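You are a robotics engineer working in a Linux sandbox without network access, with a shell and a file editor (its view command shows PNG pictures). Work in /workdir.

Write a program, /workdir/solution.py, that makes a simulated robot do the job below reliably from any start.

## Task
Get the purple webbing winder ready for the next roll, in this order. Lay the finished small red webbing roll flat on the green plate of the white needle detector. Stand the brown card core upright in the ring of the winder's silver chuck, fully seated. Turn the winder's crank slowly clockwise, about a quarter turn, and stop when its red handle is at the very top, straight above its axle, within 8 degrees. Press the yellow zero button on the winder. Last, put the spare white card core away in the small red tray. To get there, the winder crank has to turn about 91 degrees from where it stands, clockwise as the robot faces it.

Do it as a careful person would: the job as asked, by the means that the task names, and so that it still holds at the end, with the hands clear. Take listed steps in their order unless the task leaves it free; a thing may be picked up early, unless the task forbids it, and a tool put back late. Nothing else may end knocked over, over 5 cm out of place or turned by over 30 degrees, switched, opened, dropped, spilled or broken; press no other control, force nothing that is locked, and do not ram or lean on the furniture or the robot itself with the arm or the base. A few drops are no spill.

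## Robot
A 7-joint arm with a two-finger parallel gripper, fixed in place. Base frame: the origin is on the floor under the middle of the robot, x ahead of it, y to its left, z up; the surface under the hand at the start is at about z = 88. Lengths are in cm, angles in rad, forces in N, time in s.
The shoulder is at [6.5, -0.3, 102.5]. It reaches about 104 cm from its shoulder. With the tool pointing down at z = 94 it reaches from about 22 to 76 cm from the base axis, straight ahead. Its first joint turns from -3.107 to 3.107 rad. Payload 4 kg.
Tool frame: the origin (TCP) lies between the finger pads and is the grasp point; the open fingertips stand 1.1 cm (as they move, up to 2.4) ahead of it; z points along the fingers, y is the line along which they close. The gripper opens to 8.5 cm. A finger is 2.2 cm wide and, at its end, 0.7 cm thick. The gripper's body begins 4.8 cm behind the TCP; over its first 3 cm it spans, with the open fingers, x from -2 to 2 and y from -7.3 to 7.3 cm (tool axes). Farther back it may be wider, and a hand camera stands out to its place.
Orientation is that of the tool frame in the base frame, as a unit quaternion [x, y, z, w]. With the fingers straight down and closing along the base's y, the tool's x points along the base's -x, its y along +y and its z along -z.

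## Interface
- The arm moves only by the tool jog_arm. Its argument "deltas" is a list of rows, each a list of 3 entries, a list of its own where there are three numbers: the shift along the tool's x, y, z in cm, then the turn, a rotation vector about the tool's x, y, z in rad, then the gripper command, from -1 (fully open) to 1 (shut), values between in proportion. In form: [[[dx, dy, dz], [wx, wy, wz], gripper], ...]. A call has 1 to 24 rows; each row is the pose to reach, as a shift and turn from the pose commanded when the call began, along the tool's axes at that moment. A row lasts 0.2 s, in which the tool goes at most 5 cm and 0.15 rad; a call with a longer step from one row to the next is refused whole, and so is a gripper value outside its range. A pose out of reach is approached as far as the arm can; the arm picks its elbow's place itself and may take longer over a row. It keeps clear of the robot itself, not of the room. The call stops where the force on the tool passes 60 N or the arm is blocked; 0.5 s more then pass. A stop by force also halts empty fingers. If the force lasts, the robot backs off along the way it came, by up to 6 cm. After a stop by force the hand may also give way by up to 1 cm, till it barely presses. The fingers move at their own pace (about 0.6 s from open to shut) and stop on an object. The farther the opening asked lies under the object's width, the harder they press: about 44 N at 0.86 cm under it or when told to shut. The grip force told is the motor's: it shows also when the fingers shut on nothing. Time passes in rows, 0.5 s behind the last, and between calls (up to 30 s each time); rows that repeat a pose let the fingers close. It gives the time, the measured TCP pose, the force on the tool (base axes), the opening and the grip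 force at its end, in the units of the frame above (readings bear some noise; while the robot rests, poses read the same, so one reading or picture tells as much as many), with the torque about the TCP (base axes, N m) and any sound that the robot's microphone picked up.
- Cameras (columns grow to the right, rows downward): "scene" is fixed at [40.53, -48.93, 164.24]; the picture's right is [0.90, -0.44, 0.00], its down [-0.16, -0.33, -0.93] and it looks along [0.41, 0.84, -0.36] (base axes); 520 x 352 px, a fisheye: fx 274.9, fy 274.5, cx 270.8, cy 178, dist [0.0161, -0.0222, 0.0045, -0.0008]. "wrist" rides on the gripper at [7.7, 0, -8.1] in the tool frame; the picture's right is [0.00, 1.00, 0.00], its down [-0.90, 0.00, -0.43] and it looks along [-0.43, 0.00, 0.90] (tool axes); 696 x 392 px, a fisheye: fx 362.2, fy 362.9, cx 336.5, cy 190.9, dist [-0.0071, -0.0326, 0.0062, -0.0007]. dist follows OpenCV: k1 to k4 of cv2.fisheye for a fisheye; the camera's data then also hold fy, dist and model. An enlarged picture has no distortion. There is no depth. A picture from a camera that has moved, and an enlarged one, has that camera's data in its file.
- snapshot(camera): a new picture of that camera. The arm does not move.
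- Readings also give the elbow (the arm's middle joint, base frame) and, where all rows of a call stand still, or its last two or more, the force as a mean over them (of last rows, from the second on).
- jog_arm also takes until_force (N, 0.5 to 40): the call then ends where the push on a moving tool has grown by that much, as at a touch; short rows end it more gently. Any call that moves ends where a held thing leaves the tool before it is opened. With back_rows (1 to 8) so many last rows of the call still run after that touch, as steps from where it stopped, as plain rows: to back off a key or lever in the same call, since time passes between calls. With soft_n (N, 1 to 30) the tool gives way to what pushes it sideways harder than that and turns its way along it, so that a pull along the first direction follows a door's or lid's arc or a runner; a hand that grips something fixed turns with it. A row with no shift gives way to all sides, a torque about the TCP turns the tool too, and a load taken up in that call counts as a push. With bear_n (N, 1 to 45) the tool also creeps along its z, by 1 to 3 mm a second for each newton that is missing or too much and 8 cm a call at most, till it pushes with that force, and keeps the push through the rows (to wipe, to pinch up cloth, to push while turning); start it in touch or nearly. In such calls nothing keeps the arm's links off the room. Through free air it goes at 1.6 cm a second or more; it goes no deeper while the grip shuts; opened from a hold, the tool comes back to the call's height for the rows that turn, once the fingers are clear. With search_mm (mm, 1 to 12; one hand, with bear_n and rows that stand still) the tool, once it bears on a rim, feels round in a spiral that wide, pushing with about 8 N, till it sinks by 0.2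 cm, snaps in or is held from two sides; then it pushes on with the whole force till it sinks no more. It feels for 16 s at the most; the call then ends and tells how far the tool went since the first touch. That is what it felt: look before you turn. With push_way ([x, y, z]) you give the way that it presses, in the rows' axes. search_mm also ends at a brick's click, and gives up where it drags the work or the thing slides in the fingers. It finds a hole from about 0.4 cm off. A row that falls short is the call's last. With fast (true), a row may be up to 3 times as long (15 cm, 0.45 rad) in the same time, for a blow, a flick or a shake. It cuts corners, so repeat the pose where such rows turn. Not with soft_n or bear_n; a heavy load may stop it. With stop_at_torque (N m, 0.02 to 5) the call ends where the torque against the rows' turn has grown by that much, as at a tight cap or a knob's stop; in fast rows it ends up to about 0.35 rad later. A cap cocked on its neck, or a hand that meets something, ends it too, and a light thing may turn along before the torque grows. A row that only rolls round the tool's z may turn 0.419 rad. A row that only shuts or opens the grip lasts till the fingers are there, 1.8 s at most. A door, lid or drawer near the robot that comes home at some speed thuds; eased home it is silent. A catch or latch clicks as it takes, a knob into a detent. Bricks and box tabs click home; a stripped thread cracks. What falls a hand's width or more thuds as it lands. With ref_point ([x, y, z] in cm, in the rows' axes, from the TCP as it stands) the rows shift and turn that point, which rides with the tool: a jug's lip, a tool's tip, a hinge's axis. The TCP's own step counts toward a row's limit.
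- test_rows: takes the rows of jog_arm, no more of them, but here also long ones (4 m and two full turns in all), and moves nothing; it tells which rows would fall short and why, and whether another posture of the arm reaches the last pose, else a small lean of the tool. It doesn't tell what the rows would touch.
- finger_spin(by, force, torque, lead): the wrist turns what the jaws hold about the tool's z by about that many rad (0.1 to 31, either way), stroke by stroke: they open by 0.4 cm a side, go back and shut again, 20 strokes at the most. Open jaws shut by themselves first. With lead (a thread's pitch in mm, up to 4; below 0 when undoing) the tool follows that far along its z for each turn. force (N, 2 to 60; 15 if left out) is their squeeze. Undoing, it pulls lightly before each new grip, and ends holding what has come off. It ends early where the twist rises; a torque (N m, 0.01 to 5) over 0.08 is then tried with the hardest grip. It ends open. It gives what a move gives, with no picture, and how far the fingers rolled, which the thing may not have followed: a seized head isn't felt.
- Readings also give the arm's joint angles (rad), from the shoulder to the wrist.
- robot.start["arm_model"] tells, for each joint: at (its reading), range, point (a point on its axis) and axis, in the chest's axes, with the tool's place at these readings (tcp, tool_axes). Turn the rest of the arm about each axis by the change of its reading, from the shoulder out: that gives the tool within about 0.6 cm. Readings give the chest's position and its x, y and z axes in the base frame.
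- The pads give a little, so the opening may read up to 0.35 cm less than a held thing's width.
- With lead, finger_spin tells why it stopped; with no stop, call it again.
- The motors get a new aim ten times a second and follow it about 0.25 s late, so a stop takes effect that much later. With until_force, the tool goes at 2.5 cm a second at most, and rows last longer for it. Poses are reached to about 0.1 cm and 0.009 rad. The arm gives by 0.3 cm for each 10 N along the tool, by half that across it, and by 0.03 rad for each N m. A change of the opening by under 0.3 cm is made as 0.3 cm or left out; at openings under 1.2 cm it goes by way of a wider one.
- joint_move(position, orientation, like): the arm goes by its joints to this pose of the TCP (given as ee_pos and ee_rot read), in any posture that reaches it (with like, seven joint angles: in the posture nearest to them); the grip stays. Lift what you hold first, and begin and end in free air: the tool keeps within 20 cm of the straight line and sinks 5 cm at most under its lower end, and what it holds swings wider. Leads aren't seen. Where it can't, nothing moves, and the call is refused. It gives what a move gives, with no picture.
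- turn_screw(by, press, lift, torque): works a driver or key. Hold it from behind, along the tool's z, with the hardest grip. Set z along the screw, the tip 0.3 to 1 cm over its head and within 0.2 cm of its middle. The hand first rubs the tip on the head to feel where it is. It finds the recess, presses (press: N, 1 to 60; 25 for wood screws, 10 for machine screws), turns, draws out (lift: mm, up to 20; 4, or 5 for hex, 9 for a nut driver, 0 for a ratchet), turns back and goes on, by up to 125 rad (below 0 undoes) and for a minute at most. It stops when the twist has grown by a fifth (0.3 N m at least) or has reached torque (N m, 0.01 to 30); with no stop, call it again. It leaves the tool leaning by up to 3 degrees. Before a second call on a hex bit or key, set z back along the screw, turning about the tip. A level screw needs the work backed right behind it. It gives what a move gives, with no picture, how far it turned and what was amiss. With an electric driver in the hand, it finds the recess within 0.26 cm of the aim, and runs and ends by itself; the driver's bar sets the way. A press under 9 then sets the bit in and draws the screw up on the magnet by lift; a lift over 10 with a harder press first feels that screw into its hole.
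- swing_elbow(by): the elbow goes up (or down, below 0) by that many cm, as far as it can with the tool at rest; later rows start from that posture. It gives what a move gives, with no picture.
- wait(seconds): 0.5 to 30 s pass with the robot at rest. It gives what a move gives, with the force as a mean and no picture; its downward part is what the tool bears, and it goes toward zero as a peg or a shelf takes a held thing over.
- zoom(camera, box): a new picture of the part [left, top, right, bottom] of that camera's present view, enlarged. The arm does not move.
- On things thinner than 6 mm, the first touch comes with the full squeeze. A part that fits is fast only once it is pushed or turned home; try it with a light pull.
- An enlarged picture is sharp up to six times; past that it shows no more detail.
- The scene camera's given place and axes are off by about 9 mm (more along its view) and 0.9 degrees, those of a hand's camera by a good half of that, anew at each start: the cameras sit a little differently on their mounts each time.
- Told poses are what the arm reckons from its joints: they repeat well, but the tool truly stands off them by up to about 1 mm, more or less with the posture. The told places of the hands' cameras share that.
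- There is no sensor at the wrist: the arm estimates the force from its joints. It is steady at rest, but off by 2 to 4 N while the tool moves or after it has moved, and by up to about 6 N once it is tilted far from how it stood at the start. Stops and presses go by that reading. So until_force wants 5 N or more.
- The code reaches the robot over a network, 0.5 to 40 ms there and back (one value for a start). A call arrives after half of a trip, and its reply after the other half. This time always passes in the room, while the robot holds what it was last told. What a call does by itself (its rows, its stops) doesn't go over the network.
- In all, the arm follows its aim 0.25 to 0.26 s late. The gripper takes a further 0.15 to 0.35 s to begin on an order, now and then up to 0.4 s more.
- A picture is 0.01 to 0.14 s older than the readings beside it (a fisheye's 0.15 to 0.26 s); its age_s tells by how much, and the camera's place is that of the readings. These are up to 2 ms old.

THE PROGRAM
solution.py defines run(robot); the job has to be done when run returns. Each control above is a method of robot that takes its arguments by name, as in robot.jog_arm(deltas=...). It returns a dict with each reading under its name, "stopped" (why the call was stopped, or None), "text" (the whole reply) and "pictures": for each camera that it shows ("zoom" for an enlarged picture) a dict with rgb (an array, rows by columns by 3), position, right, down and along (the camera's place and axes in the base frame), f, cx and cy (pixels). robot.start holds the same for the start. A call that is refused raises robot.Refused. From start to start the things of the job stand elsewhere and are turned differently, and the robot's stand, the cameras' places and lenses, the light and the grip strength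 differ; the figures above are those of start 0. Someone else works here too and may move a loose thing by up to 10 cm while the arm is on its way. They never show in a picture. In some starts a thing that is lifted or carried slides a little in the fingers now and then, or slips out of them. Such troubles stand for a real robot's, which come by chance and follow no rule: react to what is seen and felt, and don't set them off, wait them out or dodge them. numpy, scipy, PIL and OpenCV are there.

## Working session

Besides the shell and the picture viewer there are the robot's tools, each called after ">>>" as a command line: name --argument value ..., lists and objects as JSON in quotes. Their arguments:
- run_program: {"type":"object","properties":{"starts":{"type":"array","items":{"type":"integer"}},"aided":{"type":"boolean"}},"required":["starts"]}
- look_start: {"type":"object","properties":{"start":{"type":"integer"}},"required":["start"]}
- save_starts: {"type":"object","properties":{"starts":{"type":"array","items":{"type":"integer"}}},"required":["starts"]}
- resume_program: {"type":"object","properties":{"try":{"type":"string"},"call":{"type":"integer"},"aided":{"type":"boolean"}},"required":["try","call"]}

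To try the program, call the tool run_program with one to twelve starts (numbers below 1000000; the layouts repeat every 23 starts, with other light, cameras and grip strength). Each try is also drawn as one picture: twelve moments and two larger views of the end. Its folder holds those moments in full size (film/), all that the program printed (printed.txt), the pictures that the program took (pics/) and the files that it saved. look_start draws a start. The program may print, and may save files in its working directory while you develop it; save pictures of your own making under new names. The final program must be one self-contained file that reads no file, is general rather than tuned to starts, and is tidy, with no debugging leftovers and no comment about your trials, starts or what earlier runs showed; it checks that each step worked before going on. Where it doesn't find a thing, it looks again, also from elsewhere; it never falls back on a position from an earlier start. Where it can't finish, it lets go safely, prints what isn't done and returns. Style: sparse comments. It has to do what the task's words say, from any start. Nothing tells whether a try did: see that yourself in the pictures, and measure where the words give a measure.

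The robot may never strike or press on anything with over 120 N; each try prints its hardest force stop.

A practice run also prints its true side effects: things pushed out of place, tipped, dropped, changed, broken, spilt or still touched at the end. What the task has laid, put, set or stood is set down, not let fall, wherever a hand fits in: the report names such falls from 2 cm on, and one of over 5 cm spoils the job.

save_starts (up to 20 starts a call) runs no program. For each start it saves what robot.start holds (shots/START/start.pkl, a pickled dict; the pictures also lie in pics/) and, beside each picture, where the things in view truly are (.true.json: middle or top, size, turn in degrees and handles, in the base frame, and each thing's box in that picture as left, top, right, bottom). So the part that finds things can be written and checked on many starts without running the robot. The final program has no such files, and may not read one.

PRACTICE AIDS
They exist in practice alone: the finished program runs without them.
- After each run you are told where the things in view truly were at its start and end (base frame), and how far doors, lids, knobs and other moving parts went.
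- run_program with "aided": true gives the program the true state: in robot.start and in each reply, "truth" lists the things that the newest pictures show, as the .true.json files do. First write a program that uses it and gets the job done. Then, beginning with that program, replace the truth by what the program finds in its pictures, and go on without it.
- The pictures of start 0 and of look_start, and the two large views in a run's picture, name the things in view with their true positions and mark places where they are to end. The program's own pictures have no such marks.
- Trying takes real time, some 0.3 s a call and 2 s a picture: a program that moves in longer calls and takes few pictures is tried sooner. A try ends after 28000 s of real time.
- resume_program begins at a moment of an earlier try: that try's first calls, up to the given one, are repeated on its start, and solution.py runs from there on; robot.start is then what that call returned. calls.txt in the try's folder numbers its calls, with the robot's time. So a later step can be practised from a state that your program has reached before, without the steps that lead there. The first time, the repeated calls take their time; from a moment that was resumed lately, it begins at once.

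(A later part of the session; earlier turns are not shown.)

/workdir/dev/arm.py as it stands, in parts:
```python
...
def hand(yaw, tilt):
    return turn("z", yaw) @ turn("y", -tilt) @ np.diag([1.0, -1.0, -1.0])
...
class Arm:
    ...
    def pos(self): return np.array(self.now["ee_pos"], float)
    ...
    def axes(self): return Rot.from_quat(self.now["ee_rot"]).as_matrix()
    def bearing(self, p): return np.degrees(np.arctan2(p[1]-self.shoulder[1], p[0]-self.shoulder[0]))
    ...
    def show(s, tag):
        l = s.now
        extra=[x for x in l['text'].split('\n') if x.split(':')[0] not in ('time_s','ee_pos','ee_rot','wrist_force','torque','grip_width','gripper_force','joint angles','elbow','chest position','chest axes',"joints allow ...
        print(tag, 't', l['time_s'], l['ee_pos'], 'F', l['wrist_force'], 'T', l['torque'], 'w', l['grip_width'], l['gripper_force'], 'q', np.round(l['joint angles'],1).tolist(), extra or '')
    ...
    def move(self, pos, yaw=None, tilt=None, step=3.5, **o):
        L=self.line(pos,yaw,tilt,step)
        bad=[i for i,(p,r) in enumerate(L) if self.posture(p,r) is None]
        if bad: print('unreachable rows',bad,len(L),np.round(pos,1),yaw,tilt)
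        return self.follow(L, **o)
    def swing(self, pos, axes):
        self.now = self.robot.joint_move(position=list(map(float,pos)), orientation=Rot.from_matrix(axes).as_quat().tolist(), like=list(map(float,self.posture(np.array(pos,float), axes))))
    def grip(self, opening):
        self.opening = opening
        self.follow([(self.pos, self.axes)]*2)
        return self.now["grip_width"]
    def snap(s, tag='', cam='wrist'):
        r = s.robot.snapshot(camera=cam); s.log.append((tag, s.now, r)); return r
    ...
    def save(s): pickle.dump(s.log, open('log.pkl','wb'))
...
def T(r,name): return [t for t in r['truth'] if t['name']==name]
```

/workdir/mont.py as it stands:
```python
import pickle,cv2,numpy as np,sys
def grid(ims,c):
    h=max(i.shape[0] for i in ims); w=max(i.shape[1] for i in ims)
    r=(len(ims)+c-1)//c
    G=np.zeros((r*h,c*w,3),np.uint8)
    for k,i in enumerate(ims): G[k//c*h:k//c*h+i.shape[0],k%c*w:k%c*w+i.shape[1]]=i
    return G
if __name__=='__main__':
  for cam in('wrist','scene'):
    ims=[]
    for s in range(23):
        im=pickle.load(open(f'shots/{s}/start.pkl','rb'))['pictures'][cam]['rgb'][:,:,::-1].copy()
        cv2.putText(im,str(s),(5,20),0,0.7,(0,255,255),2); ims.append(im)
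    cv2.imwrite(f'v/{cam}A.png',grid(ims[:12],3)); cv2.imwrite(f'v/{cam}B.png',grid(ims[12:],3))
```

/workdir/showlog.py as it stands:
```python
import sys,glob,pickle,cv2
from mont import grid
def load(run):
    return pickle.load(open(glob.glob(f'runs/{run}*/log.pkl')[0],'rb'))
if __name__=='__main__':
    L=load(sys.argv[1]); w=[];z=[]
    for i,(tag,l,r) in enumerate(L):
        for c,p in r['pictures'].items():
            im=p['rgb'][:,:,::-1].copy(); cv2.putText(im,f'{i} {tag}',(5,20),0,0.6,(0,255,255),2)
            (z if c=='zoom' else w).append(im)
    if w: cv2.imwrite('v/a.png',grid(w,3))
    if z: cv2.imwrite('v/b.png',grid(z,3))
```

>>> run_program --starts '[8]' --aided true

```text
start 8: the program ran to its end; ended at 108 s after 69 calls; force stops 0; side effects: core broken; picture: runs/006_start8/film.png
truly, at the start (base frame, cm): small webbing roll middle [50.8, 27.0, 101.8], turned 179.0 degrees; needle detector plate top [66.8, -18.0, 94.3], turned -90.0 degrees; card core middle [23.2, 46.8, 90.7], turned -65.0 degrees; winder chuck top [50.8, 27.0, 99.4], turned -1.0 degrees; winder crank middle [39.1, 31.0, 97.4], turned to 88.9 degrees (shut 0.0, open 360.0); webbing winder zero button middle [65.8, 27.0, 104.5], slid to -0.0 (shut 0.0, open 0.4); card core middle [65.1, 42.4, 90.7], turned -118.0 degrees; red tray middle [27.7, 18.0, 90.7], turned 92.0 degrees; winder chuck middle [50.8, 27.0, 99.5], turned to 88.9 degrees (shut 0.0, open 360.0)
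truly, at the end (base frame, cm): small webbing roll middle [62.9, -11.9, 95.5], turned 180.0 degrees; needle detector plate top [66.8, -18.0, 94.3], turned -90.0 degrees; card core middle [50.7, 27.0, 102.1], turned -14.0 degrees; winder chuck top [50.8, 27.0, 99.4], turned 88.0 degrees; winder crank middle [39.1, 27.1, 101.5], turned to 178.4 degrees (shut 0.0, open 360.0); webbing winder zero button middle [65.8, 27.0, 104.5], slid to -0.0 (shut 0.0, open 0.4); card core middle [65.1, 42.4, 90.7], turned -118.0 degrees; red tray middle [27.7, 18.0, 90.7], turned 92.0 degrees; winder chuck middle [50.8, 27.0, 99.5], turned to 178.4 degrees (shut 0.0, open 360.0); counting scale sample button middle [53.8, 52.5, 92.9], slid to -0.0 (shut 0.0, open 0.4); webbing supply roll middle [85.8, 27.0, 101.7], turned 113.0 degrees; supply platter middle [85.8, 27.0, 100.3], turned to -67.2 degrees (shut 0.0, open 360.0); sample size dial middle [54.0, 61.0, 93.6], turned to 0.0 degrees (shut 0.0, open 140.0); needle detector plug middle [88.5, 11.0, 99.5], turned -90.0 degrees; needle detector power switch middle [80.7, -2.0, 101.5], turned to 0.0 degrees (shut 0.0, open 90.0); counting scale middle [66.8, 60.0, 91.5], turned -90.0 degrees
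truly, parts that move: winder crank turns from 0 (shut) to 360 (open) degrees: 88.9 at the start, 88.7 to 178.4 on the way, 178.4 at the end; webbing winder zero button slides from 0 (shut) to 4 (open) mm: -0 at the start, -0 to -0 on the way, -0 at the end; winder chuck turns from 0 (shut) to 360 (open) degrees: 88.9 at the start, 88.7 to 178.4 on the way, 178.4 at the end; counting scale sample button slides from 0 (shut) to 4 (open) mm: -0 at the start, -0 to -0 on the way, -0 at the end; sample size dial turns from 0 (shut) to 140 (open) degrees: 0 at the start, 0 to 0 on the way, 0 at the end; supply platter turns from 0 (shut) to 360 (open) degrees: -0 at the start, -67.2 to -0 on the way, -67.2 at the end; detector gain dial turns from 0 (shut) to 140 (open) degrees: 0 at the start, 0 to 0 on the way, 0 at the end; needle detector power switch turns from 0 (shut) to 90 (open) degrees: 0 at the start, 0 to 0 on the way, 0 at the end
0.07] w 4.16 32.4 q [0.3, 0.3, -0.2, 1.7, 0.1, 0.8, -0.1] ["stopped in row 11: the force on the tool changed by as much as was asked; the commanded pose now lies on the row's line, as far along as the tool got"]
pre crank t 75.6 [35.88, 38.81, 102.97] F [-1.8, -3.0, -0.4] T [0.1, -0.19, -0.08] w 4.55 0.2 q [1.2, 0.9, 0.0, 0.8, 0.6, 2.0, -1.0] 
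crank grip t 78.9 [37.89, 33.16, 97.59] F [-0.4, -1.1, 0.9] T [0.04, -0.01, -0.16] w 2.55 36.6 q [1.2, 0.8, 0.0, 1.2, 0.5, 1.8, -1.1] ['mean force: [-0.34, -0.91, 1.13]']
crank t 81.9 [37.89, 32.71, 99.86] F [-2.2, -3.9, -2.5] T [0.0, -0.23, -0.08] w 2.55 36.5 q [1.1, 0.5, -0.0, 1.4, 0.4, 1.4, -1.1] 
crank t 84.9 [37.87, 31.31, 101.93] F [-4.0, -0.3, -6.1] T [0.1, -0.46, -0.06] w 2.55 36.4 q [0.9, 0.2, -0.1, 1.7, 0.3, 1.1, -1.0] 
crank t 87.8 [37.9, 29.29, 103.29] F [-4.0, 1.2, -5.3] T [0.34, 0.23, 0.38] w 2.55 36.5 q [0.6, 0.0, -0.0, 2.0, -0.2, 0.7, -0.5] 
crank t 90.8 [37.95, 26.9, 103.72] F [-0.9, 2.0, -5.9] T [0.92, -0.08, 0.54] w 2.55 36.0 q [0.4, -0.0, 0.2, 2.3, -1.1, 0.7, 0.5] 
[{'name': 'winder crank', 'centre': [39.1, 27.1, 101.5], 'handles': [[37.1, 27.2, 103.5]], 'moves': 'turns', 'axis': [1.0, 0.0, 0.0], 'pivot': [42.7, 27.0, 97.5], 'now': 178.3, 'shut_open': [0.0, 360.0]}]
[{'name': 'winder crank', 'centre': [39.1, 27.1, 101.5], 'handles': [[37.1, 27.2, 103.5]], 'moves': 'turns', 'axis': [1.0, 0.0, 0.0], 'pivot': [42.7, 27.0, 97.5], 'now': 178.4, 'shut_open': [0.0, 360.0]}]
button t 98.9 [65.33, 26.67, 112.48] F [-0.5, -2.5, -0.8] T [0.38, -0.09, 0.26] w 0.0 29.3 q [0.3, 0.4, -0.2, 1.3, 0.1, 0.8, -0.1] 
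press t 100.6 [65.24, 26.8, 107.74] F [0.2, 0.1, 0.9] T [0.01, 0.19, 0.2] w 0.0 29.2 q [0.3, 0.4, -0.2, 1.4, 0.2, 0.7, -0.1] 
press t 101.4 [65.26, 26.77, 107.55] F [0.2, -2.4, -1.3] T [0.35, 0.01, 0.42] w 0.0 29.3 q [0.3, 0.4, -0.2, 1.4, 0.2, 0.7, -0.1] 
press t 102.3 [65.24, 26.8, 107.38] F [-0.2, -1.9, 1.5] T [0.24, 0.14, 0.39] w 0.0 28.7 q [0.3, 0.4, -0.2, 1.4, 0.2, 0.7, -0.1] 
press t 103.0 [65.24, 26.79, 107.26] F [1.8, -1.1, 3.8] T [0.09, 0.47, 0.36] w 0.0 28.9 q [0.3, 0.4, -0.2, 1.4, 0.2, 0.7, -0.1] 
press t 103.8 [65.22, 26.8, 107.06] F [0.0, -3.0, 2.7] T [0.37, 0.13, 0.42] w 0.0 28.9 q [0.3, 0.4, -0.2, 1.4, 0.2, 0.7, -0.1] ['heard: click']
press t 104.5 [65.22, 26.8, 107.02] F [0.4, -3.1, 5.5] T [0.34, 0.29, 0.45] w 0.0 28.5 q [0.3, 0.4, -0.2, 1.4, 0.2, 0.7, -0.1] 
press t 105.3 [65.21, 26.8, 107.01] F [-0.2, -3.4, 7.6] T [0.34, 0.29, 0.45] w 0.0 28.7 q [0.3, 0.4, -0.2, 1.4, 0.2, 0.7, -0.1] 
[]
```

```bash
cd /workdir; grep -v '^crank\|^press\|^cal' runs/006_start8/printed.txt | cut -c1-230 | head -20; python3 - <<'E'
import cv2
from showlog import load
from mont import grid
L=load('006'); w=[];z=[]
for i,(tag,l,r) in enumerate(L):
    for c,p in r['pictures'].items():
        im=p['rgb'][:,:,::-1].copy()
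        if c!='zoom': im=cv2.resize(im,None,fx=.7,fy=.7,interpolation=cv2.INTER_AREA)
        cv2.putText(im,f'{i} {tag}',(5,20),0,0.6,(0,255,255),2)
        (z if c=='zoom' else w).append(im)
cv2.imwrite('v/a.png',grid(w,4));cv2.imwrite('v/b.png',grid(z,2))
E
```

```text
jm t 9.8 [37.97, 9.98, 134.01] F [0.4, -0.2, -2.1] T [0.07, -0.06, 0.18] w 8.51 0.1 q [0.4, -0.1, -0.1, 1.1, 0.2, 1.8, -0.4] 
sil t 25.6 [38.0, -5.01, 124.06] F [0.0, -0.4, -1.3] T [-0.03, 0.08, 0.0] w 8.51 0.2 q [0.1, 0.1, 0.2, 1.2, -0.0, 1.9, 0.2] 
sil t 28.8 [38.0, -4.98, 124.01] F [-1.6, -2.8, -1.3] T [0.27, -0.19, -0.1] w 8.51 0.0 q [-0.0, 0.1, 0.2, 1.2, -0.0, 1.9, 1.7] 
grip t 36.0 [47.33, 27.02, 103.25] F [0.5, -1.8, -0.6] T [0.13, 0.24, -0.15] w 3.87 39.2 q [0.5, 0.5, -0.1, 1.3, 0.1, 1.4, 0.9] ['mean force: [0.81, -1.72, -0.69]']
STOP t 42.5 [59.34, -11.95, 97.0] F [0.1, -3.5, 1.0] T [0.36, 0.0, -0.03] w 3.87 39.0 q [-0.2, 0.6, -0.0, 1.2, 0.0, 1.3, 1.8] ["stopped in row 5: the force on the tool changed by as much as was asked; the commanded pose now lies o
roll t 45.2 [59.26, -12.04, 106.01] F [-1.8, -1.3, -0.5] T [0.17, -0.27, -0.04] w 6.01 0.0 q [-0.2, 0.6, -0.0, 1.0, 0.0, 1.6, 1.8] 
grip core t 55.3 [23.2, 46.83, 92.15] F [-0.2, -2.3, 0.2] T [0.23, 0.1, 0.3] w 5.13 4.0 q [0.9, 0.4, -0.4, 2.0, 0.4, 0.4, -0.4] ['mean force: [0.14, -0.82, -0.6]']
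grip core t 56.5 [23.26, 46.77, 92.2] F [0.6, -2.4, 0.9] T [0.2, 0.18, 0.34] w 5.04 14.9 q [0.9, 0.4, -0.4, 2.0, 0.4, 0.4, -0.4] ['mean force: [0.43, -2.07, 0.28]']
grip core t 58.1 [23.17, 46.8, 92.25] F [-0.4, -1.6, 1.7] T [0.16, 0.04, 0.28] w 4.73 16.0 q [0.9, 0.4, -0.4, 2.0, 0.4, 0.4, -0.4] ['mean force: [-0.28, -1.86, 0.82]', 'heard: crack']
grip core t 59.3 [23.16, 46.77, 92.3] F [-0.5, -2.0, 2.4] T [0.15, 0.02, 0.28] w 4.31 31.3 q [0.9, 0.4, -0.4, 2.0, 0.4, 0.4, -0.4] ['mean force: [-0.46, -1.95, 2.26]']
over t 65.7 [50.73, 27.12, 105.97] F [-0.9, -1.9, -0.6] T [0.37, 0.05, 0.18] w 4.16 32.5 q [0.3, 0.2, -0.2, 1.6, 0.1, 0.8, -0.1] 
STOP t 68.4 [50.76, 27.04, 103.73] F [-0.3, -0.3, -0.2] T [0.11, 0.11, 0.07] w 4.16 32.4 q [0.3, 0.3, -0.2, 1.7, 0.1, 0.8, -0.1] ["stopped in row 11: the force on the tool changed by as much as was asked; the commanded pose now li
pre crank t 75.6 [35.88, 38.81, 102.97] F [-1.8, -3.0, -0.4] T [0.1, -0.19, -0.08] w 4.55 0.2 q [1.2, 0.9, 0.0, 0.8, 0.6, 2.0, -1.0] 
[{'name': 'winder crank', 'centre': [39.1, 27.1, 101.5], 'handles': [[37.1, 27.2, 103.5]], 'moves': 'turns', 'axis': [1.0, 0.0, 0.0], 'pivot': [42.7, 27.0, 97.5], 'now': 178.3, 'shut_open': [0.0, 360.0]}]
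[{'name': 'winder crank', 'centre': [39.1, 27.1, 101.5], 'handles': [[37.1, 27.2, 103.5]], 'moves': 'turns', 'axis': [1.0, 0.0, 0.0], 'pivot': [42.7, 27.0, 97.5], 'now': 178.4, 'shut_open': [0.0, 360.0]}]
button t 98.9 [65.33, 26.67, 112.48] F [-0.5, -2.5, -0.8] T [0.38, -0.09, 0.26] w 0.0 29.3 q [0.3, 0.4, -0.2, 1.3, 0.1, 0.8, -0.1] 
[]
```

View /workdir/v/a.png

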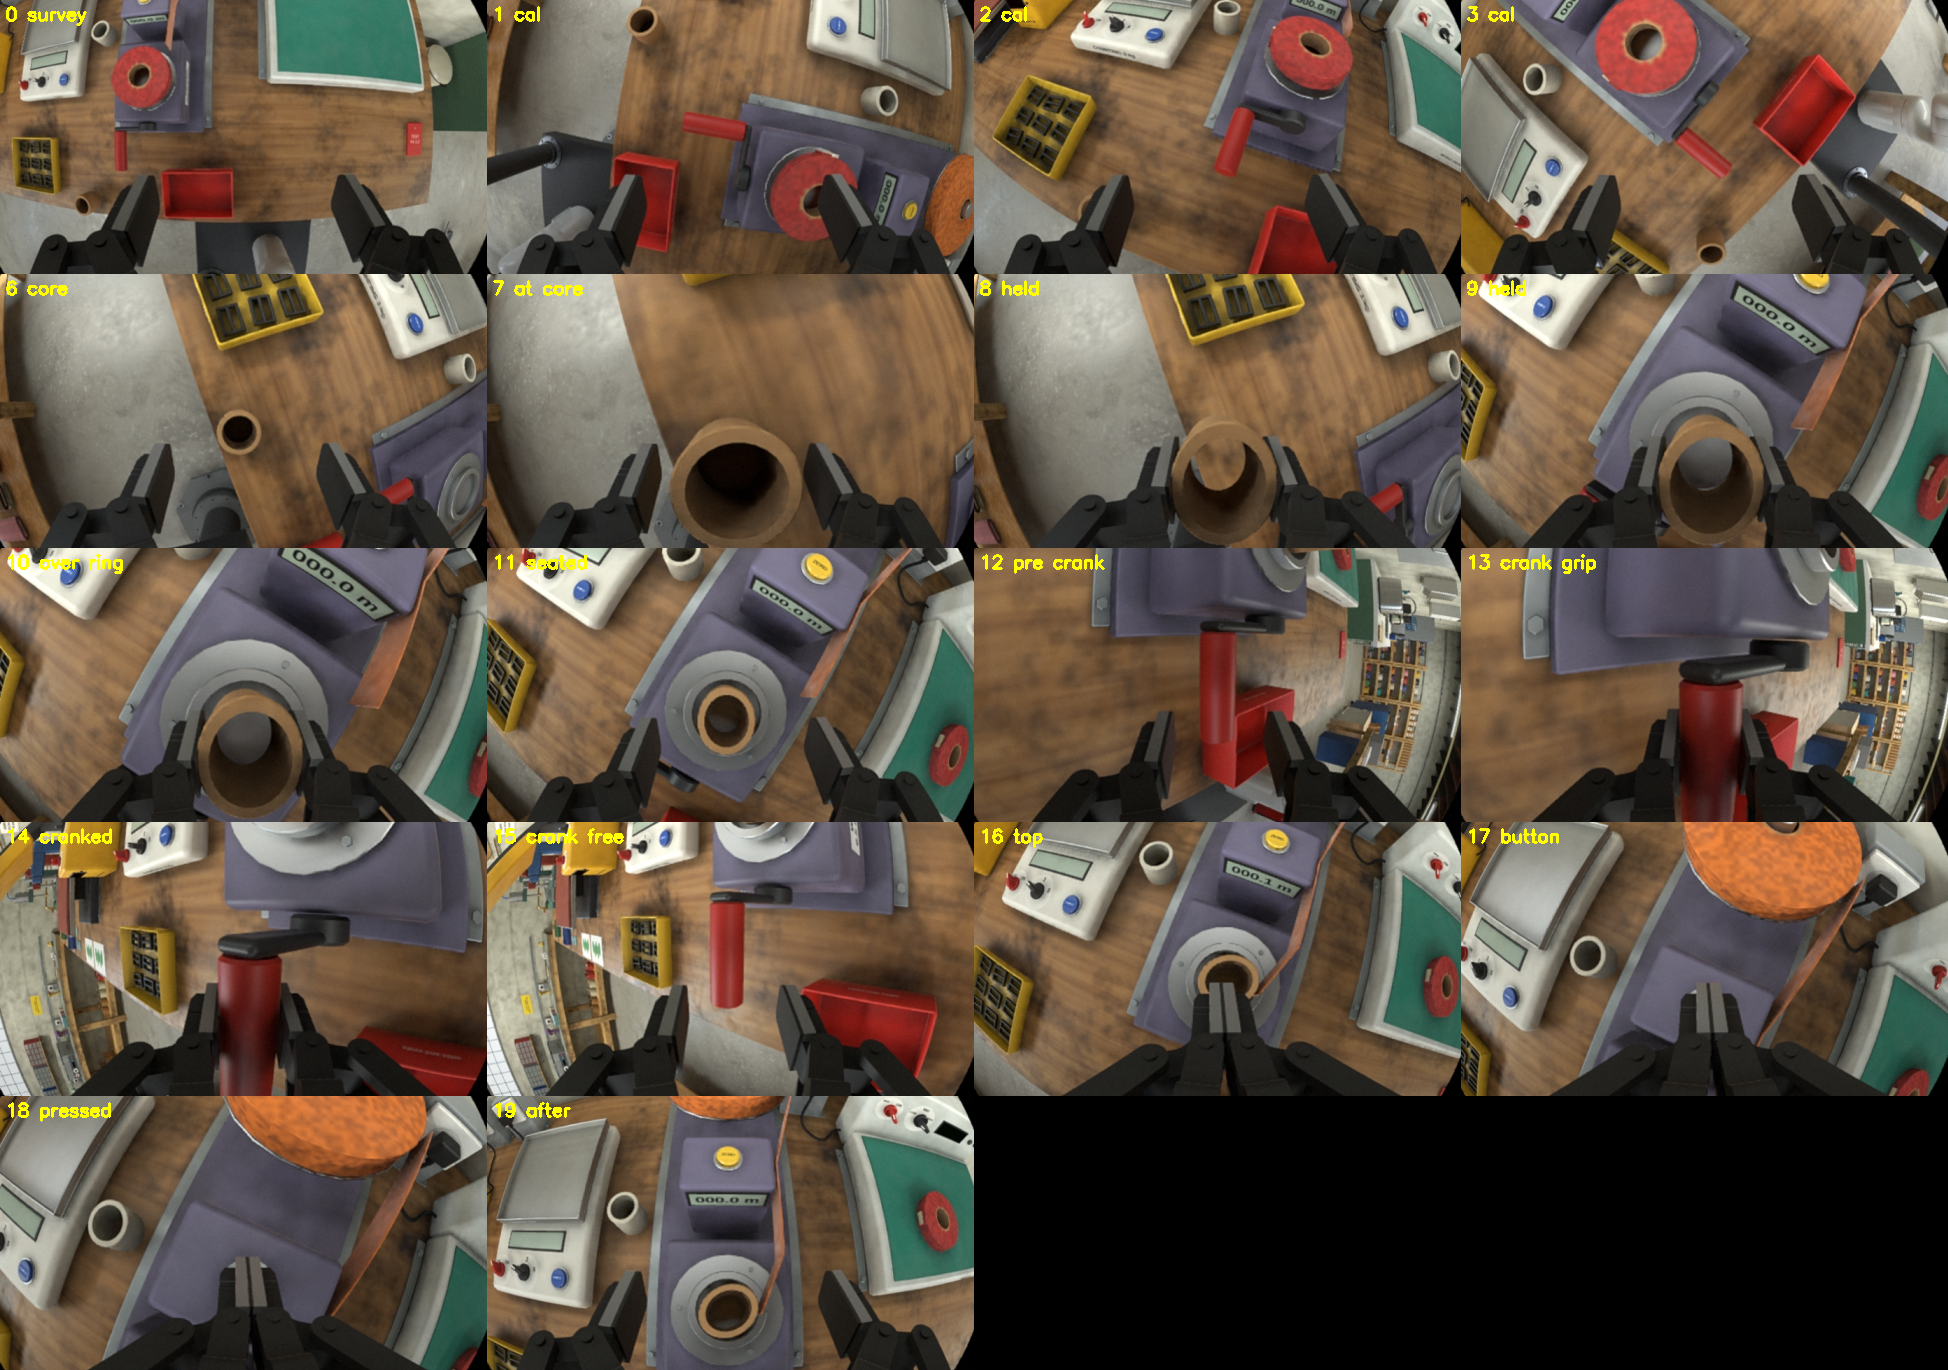

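View /workdir/v/b.png

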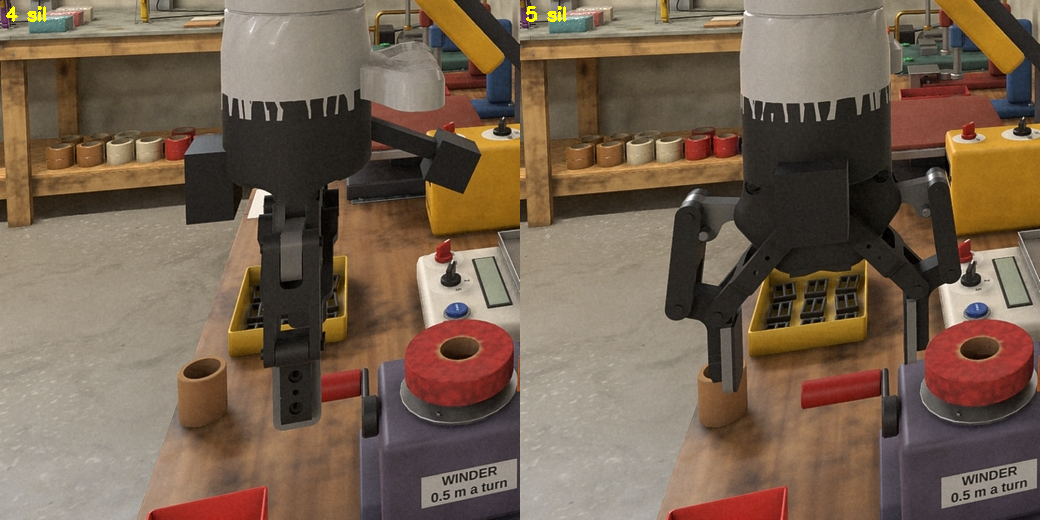

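```bash
cd /workdir; cat > dev/e4.py <<'E'
def run(robot):
    a = Arm(robot)
    try: job(a,robot)
    finally: a.save()
def near(r,p):
    t=min(T(r,'card core'),key=lambda t:np.linalg.norm(np.array(t['centre'])-p)); return t
def job(a,robot):
    cores=[np.array(t['centre']) for t in T(robot.start,'card core')]
    a.swing([38,10,128],hand(0,25))
    b=cores[0]; az=a.bearing(b)
    for tilt,depth in ((0,2.8),(12,2.6),(25,2.4)):
        r=hand(az,tilt)
        mid=np.array([*b[:2],93.5-depth/2])+r[:,1]*2.1
        g=mid-r[:,2]*(2.35-depth/2/np.cos(np.radians(tilt)))
        a.opening=3.0
        a.move(g+[0,0,8],az,tilt); a.move(g-r[:,2]*3.5);a.move(g,step=1); a.show(f'at {tilt}')
        a.grip(0); a.show('grip'); s=a.snap('grip'); t=near(s,b); print(t['centre'],t['tilt'])
        a.move(g+[0,0,10],step=2); s=a.snap('up'); t=near(s,b); print(t['centre'],t['tilt']); a.show('up')
        a.move(g+[0,0,1],step=2); a.move(g-[0,0,1],step=.3,until_force=5); a.grip(3); a.move(g-r[:,2]*3.5); a.move(g+[0,0,10]); s=a.snap('down'); t=near(s,b); print(t['centre'],t['tilt']); b=np.array(t['centre'])
    b=cores[1]; az=a.bearing(b)
    for w in (5.05,4.95,4.85):
        a.opening=7.2
        g=np.array([*b[:2],92.6]); a.move(g+[0,0,10],az,25); a.move(g,step=2); a.grip(w); a.show(f'outer {w}')
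        a.move(g+[0,0,10],step=2); s=a.snap('up'); t=near(s,b); print(t['centre'],t['tilt']); a.show('up')
        a.move(g+[0,0,1],step=2); a.move(g-[0,0,1],step=.3,until_force=5); a.show('down'); a.grip(7.2); a.move(g+[0,0,10])
E
cat dev/arm.py dev/e4.py > solution.py; sed -i 's/"stopped in row[^"]*"//' solution.py
```

```text
(no output)
```

>>> run_program --starts '[14]' --aided true

```text
start 14: the program ran to its end; ended at 84 s after 67 calls; force stops 0; side effects: none; picture: runs/007_start14/film.png
truly, at the start (base frame, cm): small webbing roll middle [55.8, 27.0, 101.8], turned 179.0 degrees; needle detector plate top [71.8, -18.0, 94.3], turned -90.0 degrees; card core middle [28.3, 36.2, 90.7], turned 161.0 degrees; winder chuck top [55.8, 27.0, 99.4], turned -1.0 degrees; winder crank middle [44.1, 31.0, 97.4], turned to 88.9 degrees (shut 0.0, open 360.0); webbing winder zero button middle [70.8, 27.0, 104.5], slid to -0.0 (shut 0.0, open 0.4); card core middle [44.4, 49.3, 90.7], turned -173.0 degrees; red tray middle [38.9, -2.4, 90.7], turned 98.0 degrees; winder chuck middle [55.8, 27.0, 99.5], turned to 88.9 degrees (shut 0.0, open 360.0)
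truly, at the end (base frame, cm): small webbing roll middle [55.8, 27.0, 101.8], turned 179.0 degrees; needle detector plate top [71.8, -18.0, 94.3], turned -90.0 degrees; card core middle [28.6, 36.3, 90.7], turned 144.0 degrees; winder chuck top [55.8, 27.0, 99.4], turned -1.0 degrees; winder crank middle [44.1, 31.0, 97.4], turned to 88.9 degrees (shut 0.0, open 360.0); webbing winder zero button middle [70.8, 27.0, 104.5], slid to -0.0 (shut 0.0, open 0.4); card core middle [36.4, 50.4, 90.7], turned -165.0 degrees; red tray middle [38.9, -2.4, 90.7], turned 98.0 degrees; counting scale sample button middle [58.8, 52.5, 92.9], slid to -0.0 (shut 0.0, open 0.4); strap slider middle [41.4, 61.2, 88.8], turned -93.0 degrees; strap slider middle [36.8, 61.2, 88.8], turned -97.0 degrees; sample size dial middle [59.0, 61.0, 93.6], turned to 0.0 degrees (shut 0.0, open 140.0); strap slider middle [32.2, 61.2, 88.8], turned -92.0 degrees; strap slider middle [41.4, 67.0, 88.8], turned -85.0 degrees; strap slider middle [36.8, 67.0, 88.8], turned -94.0 degrees; parts bin middle [36.8, 67.0, 89.7], turned -90.0 degrees
truly, parts that move: winder crank turns from 0 (shut) to 360 (open) degrees: 88.9 at the start, 88.9 to 88.9 on the way, 88.9 at the end; webbing winder zero button slides from 0 (shut) to 4 (open) mm: -0 at the start, -0 to -0 on the way, -0 at the end; winder chuck turns from 0 (shut) to 360 (open) degrees: 88.9 at the start, 88.9 to 88.9 on the way, 88.9 at the end; counting scale sample button slides from 0 (shut) to 4 (open) mm: -0 at the start, -0 to -0 on the way, -0 at the end; sample size dial turns from 0 (shut) to 140 (open) degrees: 0 at the start, 0 to 0 on the way, 0 at the end
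t 39.2 [30.07, 34.86, 93.21] F [-0.1, -1.0, 1.2] T [0.0, -0.03, 0.12] w 3.01 0.1 q [0.7, 0.2, -0.3, 2.2, 0.1, 0.3, -0.0] 
grip t 40.5 [30.08, 34.84, 93.32] F [0.8, 0.6, 0.1] T [-0.17, 0.08, 0.02] w 1.25 30.5 q [0.7, 0.2, -0.3, 2.2, 0.1, 0.3, -0.0] ['mean force: [0.81, 0.16, 0.29]']
[28.7, 36.4, 90.8] 1
[28.7, 36.3, 100.7] 2
up t 42.0 [30.09, 34.73, 103.18] F [0.0, -0.6, -0.1] T [0.05, 0.12, 0.02] w 1.25 31.0 q [0.6, 0.0, -0.3, 2.0, -0.0, 0.7, 0.1] 
STOP t 45.1 [30.12, 34.9, 93.32] F [-0.7, -1.0, 0.6] T [0.14, 0.09, 0.13] w 1.25 31.2 q [0.7, 0.2, -0.3, 2.2, 0.1, 0.3, -0.0] ["stopped in row 5: the force on the tool changed by as much as was asked; the commanded pose now lies on the row's line, as far along as the tool got"]
[28.6, 36.3, 90.7] 0
outer 5.05 t 52.9 [44.4, 49.28, 92.65] F [1.4, -0.2, 0.1] T [-0.01, 0.43, 0.14] w 5.04 0.0 q [0.8, 0.6, -0.2, 1.6, 0.2, 0.6, -0.2] ['mean force: [1.16, -0.16, -0.03]']
[36.5, 50.4, 90.7] 0
up t 54.4 [44.43, 49.25, 102.62] F [1.3, -0.7, 0.6] T [0.11, 0.39, 0.11] w 5.04 0.0 q [0.8, 0.5, -0.2, 1.4, 0.2, 0.8, -0.1] 
down t 57.9 [44.41, 49.3, 91.77] F [2.1, -0.1, 2.8] T [0.09, 0.37, 0.24] w 5.09 0.6 q [0.8, 0.6, -0.2, 1.6, 0.2, 0.5, -0.2] 
outer 4.95 t 64.0 [44.39, 49.27, 92.69] F [0.9, -0.8, 0.2] T [-0.05, 0.38, 0.02] w 4.96 0.1 q [0.8, 0.6, -0.2, 1.6, 0.2, 0.6, -0.2] ['mean force: [0.88, -0.56, -0.04]']
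[36.5, 50.4, 90.7] 0
up t 65.5 [44.4, 49.29, 102.66] F [1.3, -1.7, 0.7] T [0.03, 0.38, 0.12] w 4.96 0.0 q [0.7, 0.5, -0.3, 1.4, 0.2, 0.8, -0.1] 
STOP t 69.5 [44.45, 49.31, 91.84] F [0.4, 0.4, 1.6] T [-0.06, 0.21, 0.08] w 4.96 0.0 q [0.8, 0.6, -0.2, 1.6, 0.2, 0.5, -0.2] ["stopped in row 7: the force on the tool changed by as much as was asked; the commanded pose now lies on the row's line, as far along as the tool got"]
down t 69.5 [44.45, 49.31, 91.84] F [0.4, 0.4, 1.6] T [-0.06, 0.21, 0.08] w 4.96 0.0 q [0.8, 0.6, -0.2, 1.6, 0.2, 0.5, -0.2] ["stopped in row 7: the force on the tool changed by as much as was asked; the commanded pose now lies on the row's line, as far along as the tool got"]
outer 4.85 t 75.8 [44.44, 49.31, 92.6] F [0.5, -0.3, 1.1] T [0.07, 0.34, 0.06] w 4.88 0.1 q [0.8, 0.6, -0.2, 1.6, 0.2, 0.6, -0.2] ['mean force: [0.52, -0.34, 1.05]']
[36.5, 50.4, 90.7] 0
up t 77.5 [44.39, 49.28, 102.7] F [0.7, 0.2, -0.8] T [0.11, 0.29, 0.01] w 4.88 0.1 q [0.8, 0.5, -0.3, 1.4, 0.2, 0.9, -0.1] 
down t 80.9 [44.39, 49.37, 91.8] F [-0.9, 1.3, 2.5] T [-0.04, 0.13, -0.14] w 4.88 0.1 q [0.8, 0.6, -0.2, 1.6, 0.2, 0.6, -0.2]
```

```bash
cd /workdir; head -20 runs/007_start14/printed.txt | cut -c1-150; python3 - <<'E'
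import cv2
from showlog import load
from mont import grid
L=load('007'); w=[];z=[]
for i,(tag,l,r) in enumerate(L[:9]):
    if tag=='down': continue
    for c,p in r['pictures'].items():
        im=p['rgb'][130:,150:550,::-1].copy()
        cv2.putText(im,f'{i} {tag}',(5,20),0,0.6,(0,255,255),2)
        w.append(im)
cv2.imwrite('v/a.png',grid(w,3))
E
```

```text
at 0 t 13.7 [30.1, 35.09, 93.0] F [0.7, -2.2, -0.5] T [0.46, -0.05, 0.15] w 3.04 0.1 q [0.8, 0.4, -0.2, 1.7, 0.1, 1.0, -0.1] 
grip t 14.9 [30.09, 35.09, 92.99] F [0.6, -2.3, -0.9] T [0.47, -0.05, 0.15] w 0.83 31.1 q [0.8, 0.4, -0.2, 1.7, 0.1, 1.0, -0.1] ['mean force: [0.52, -
[28.3, 36.2, 90.8] 0
[28.2, 36.3, 100.9] 0
up t 16.8 [30.07, 35.14, 103.13] F [0.0, 0.0, -1.6] T [0.04, -0.03, 0.19] w 0.83 31.3 q [0.8, 0.3, -0.3, 1.5, 0.1, 1.3, -0.0] 
STOP t 20.1 [30.13, 35.08, 93.02] F [-0.3, 0.2, -0.2] T [-0.11, 0.03, 0.14] w 0.83 30.5 q [0.8, 0.4, -0.2, 1.7, 0.1, 1.0, -0.1] ["stopped in row 6: th
[28.3, 36.2, 90.7] 0
at 12 t 26.6 [30.01, 34.93, 93.22] F [-0.4, 1.9, 0.4] T [-0.2, -0.07, 0.09] w 3.04 0.0 q [0.7, 0.3, -0.3, 2.0, 0.1, 0.7, -0.0] 
grip t 28.4 [30.01, 34.94, 93.26] F [0.8, 0.1, 0.5] T [0.01, 0.04, 0.22] w 0.96 31.2 q [0.7, 0.3, -0.3, 2.0, 0.1, 0.7, -0.0] ['mean force: [-0.16, 0.7
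[28.4, 36.4, 90.8] 2
[28.4, 36.4, 100.7] 2
up t 29.9 [29.98, 34.93, 103.16] F [1.8, 1.1, -0.4] T [0.03, 0.2, -0.04] w 0.96 31.0 q [0.7, 0.2, -0.3, 1.8, 0.0, 1.0, 0.0] 
STOP t 33.0 [30.0, 34.93, 93.25] F [2.0, -1.5, -0.6] T [0.26, 0.32, 0.11] w 0.96 30.5 q [0.7, 0.3, -0.3, 2.0, 0.1, 0.7, -0.1] ["stopped in row 5: the 
[28.5, 36.3, 90.7] 0
at 25 t 39.2 [30.07, 34.86, 93.21] F [-0.1, -1.0, 1.2] T [0.0, -0.03, 0.12] w 3.01 0.1 q [0.7, 0.2, -0.3, 2.2, 0.1, 0.3, -0.0] 
grip t 40.5 [30.08, 34.84, 93.32] F [0.8, 0.6, 0.1] T [-0.17, 0.08, 0.02] w 1.25 30.5 q [0.7, 0.2, -0.3, 2.2, 0.1, 0.3, -0.0] ['mean force: [0.81, 0.1
[28.7, 36.4, 90.8] 1
[28.7, 36.3, 100.7] 2
up t 42.0 [30.09, 34.73, 103.18] F [0.0, -0.6, -0.1] T [0.05, 0.12, 0.02] w 1.25 31.0 q [0.6, 0.0, -0.3, 2.0, -0.0, 0.7, 0.1] 
STOP t 45.1 [30.12, 34.9, 93.32] F [-0.7, -1.0, 0.6] T [0.14, 0.09, 0.13] w 1.25 31.2 q [0.7, 0.2, -0.3, 2.2, 0.1, 0.3, -0.0] ["stopped in row 5: the 
```

View /workdir/v/a.png

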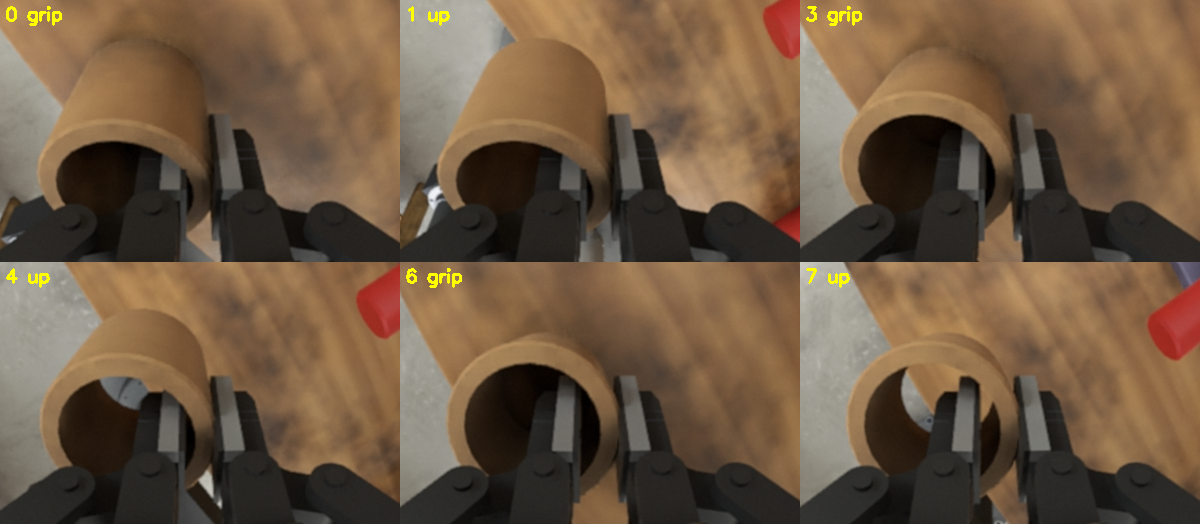

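```bash
cd /workdir
cat > dev/e5.py <<'E'
def run(robot):
    a = Arm(robot)
    a.show=lambda tag: (print(tag,a.now['time_s'],a.now['ee_pos'],a.now['grip_width'],a.now['stopped'][:110], [x for x in a.now['text'].split('\n') if 'heard' in x]) if 'as much as' not in a.now['stopped'] else None)
    try: job(a,robot)
    finally: a.save()
def near(r,name,p):
    t=min(T(r,name),key=lambda t:np.linalg.norm(np.array(t['centre'])-p)); return t
def job(a,robot):
    c = np.array(T(robot.start,'small webbing roll')[0]['centre']); 
    pl = np.array(T(robot.start,'needle detector plate')[0]['top'])
    cores=[np.array(t['centre']) for t in T(robot.start,'card core')]
    tray=np.array(T(robot.start,'red tray')[0]['centre'])
    def held(name,ref=[None]):
        s=a.snap('held'); t=near(s,name,a.pos); rel=a.axes.T@(np.array(t['centre'])-a.pos)
        return np.round(rel,1).tolist(),t['tilt'],a.now['grip_width']
    def carry(name,legs,yaw,tilt):
        h=[held(name)]
        for p in legs:
            ok=a.move(p,yaw,tilt); h.append(held(name))
            if not ok:
                a.now=robot.wait(seconds=2); a.move(a.pos+[0,0,8],tilt=25); s=a.snap('lost'); print('LOST',[(t['name'],t['centre'],t['tilt']) for t in s['truth'] if t['name'] in('card core','small webbing roll')]); break
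        if max(np.linalg.norm(np.subtract(x[0],h[0][0])) for x in h)>0.25 or max(x[1] for x in h)>2: print(name,h)
        return ok
    if a.pos[2]<120: a.move(a.pos+[0,0,8])
    a.swing([38,10,128],hand(0,25))
    a.opening=6
    g=c*[1,1,0]+[-3.5,0,0]
    a.move(g+[0,0,110],90,0); s=a.snap('roll'); t=near(s,'small webbing roll',c)
    if np.linalg.norm(t['centre']-c)>.3: print('ROLL MOVED',t)
    a.move(g+[0,0,103.2],step=1.5); a.grip(0)
    t=np.array([pl[0]-8.5,pl[1]+8,0])
    if carry('small webbing roll',[g+[0,0,106],(g+t)/2+[0,0,105],t+[0,0,100]],90,0):
        a.move(t+[0,0,96],step=0.4,until_force=6); a.grip(6); a.move(t+[0,0,110])
    for k,b in enumerate(cores):
        az=a.bearing(b); a.opening=3
        for h in (30,20,12,5):
            a.move([*b[:2],92+h],az,25 if h>10 else 10); s=a.snap('core'); t=near(s,'card core',b)
            if np.linalg.norm(t['centre']-b)>.3: print('CORE MOVED',k,h,b,t['centre']); b=np.array(t['centre'])
        r=hand(az,10); side=1 if b[1]<c[1]+5 else -1
        off=r[:,1]*2.1*side-r[:,2]*1.0; g=np.array([*b[:2],92.1])+off
        a.move(g+[0,0,4],az,10); a.move(g,step=1,until_force=8); w=a.grip(0)
        if not .6<w<1.4: print('MISS',w); a.grip(3); a.move(g+[0,0,20]); continue
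        if k==0: goal=np.array([*c[:2],103.5])+off; top=108
        else:
            a_=g; goal=np.array([*tray[:2],92.4])+off; top=112
        if carry('card core',[g+[0,0,3],[*g[:2],top],[*goal[:2],top],goal+[0,0,2.5]],az,10):
            a.move(goal-[0,0,1],step=.4,until_force=6); a.grip(3); a.move(goal+[0,0,12])
E
cat dev/arm.py dev/e5.py > solution.py
```

```text
(no output)
```

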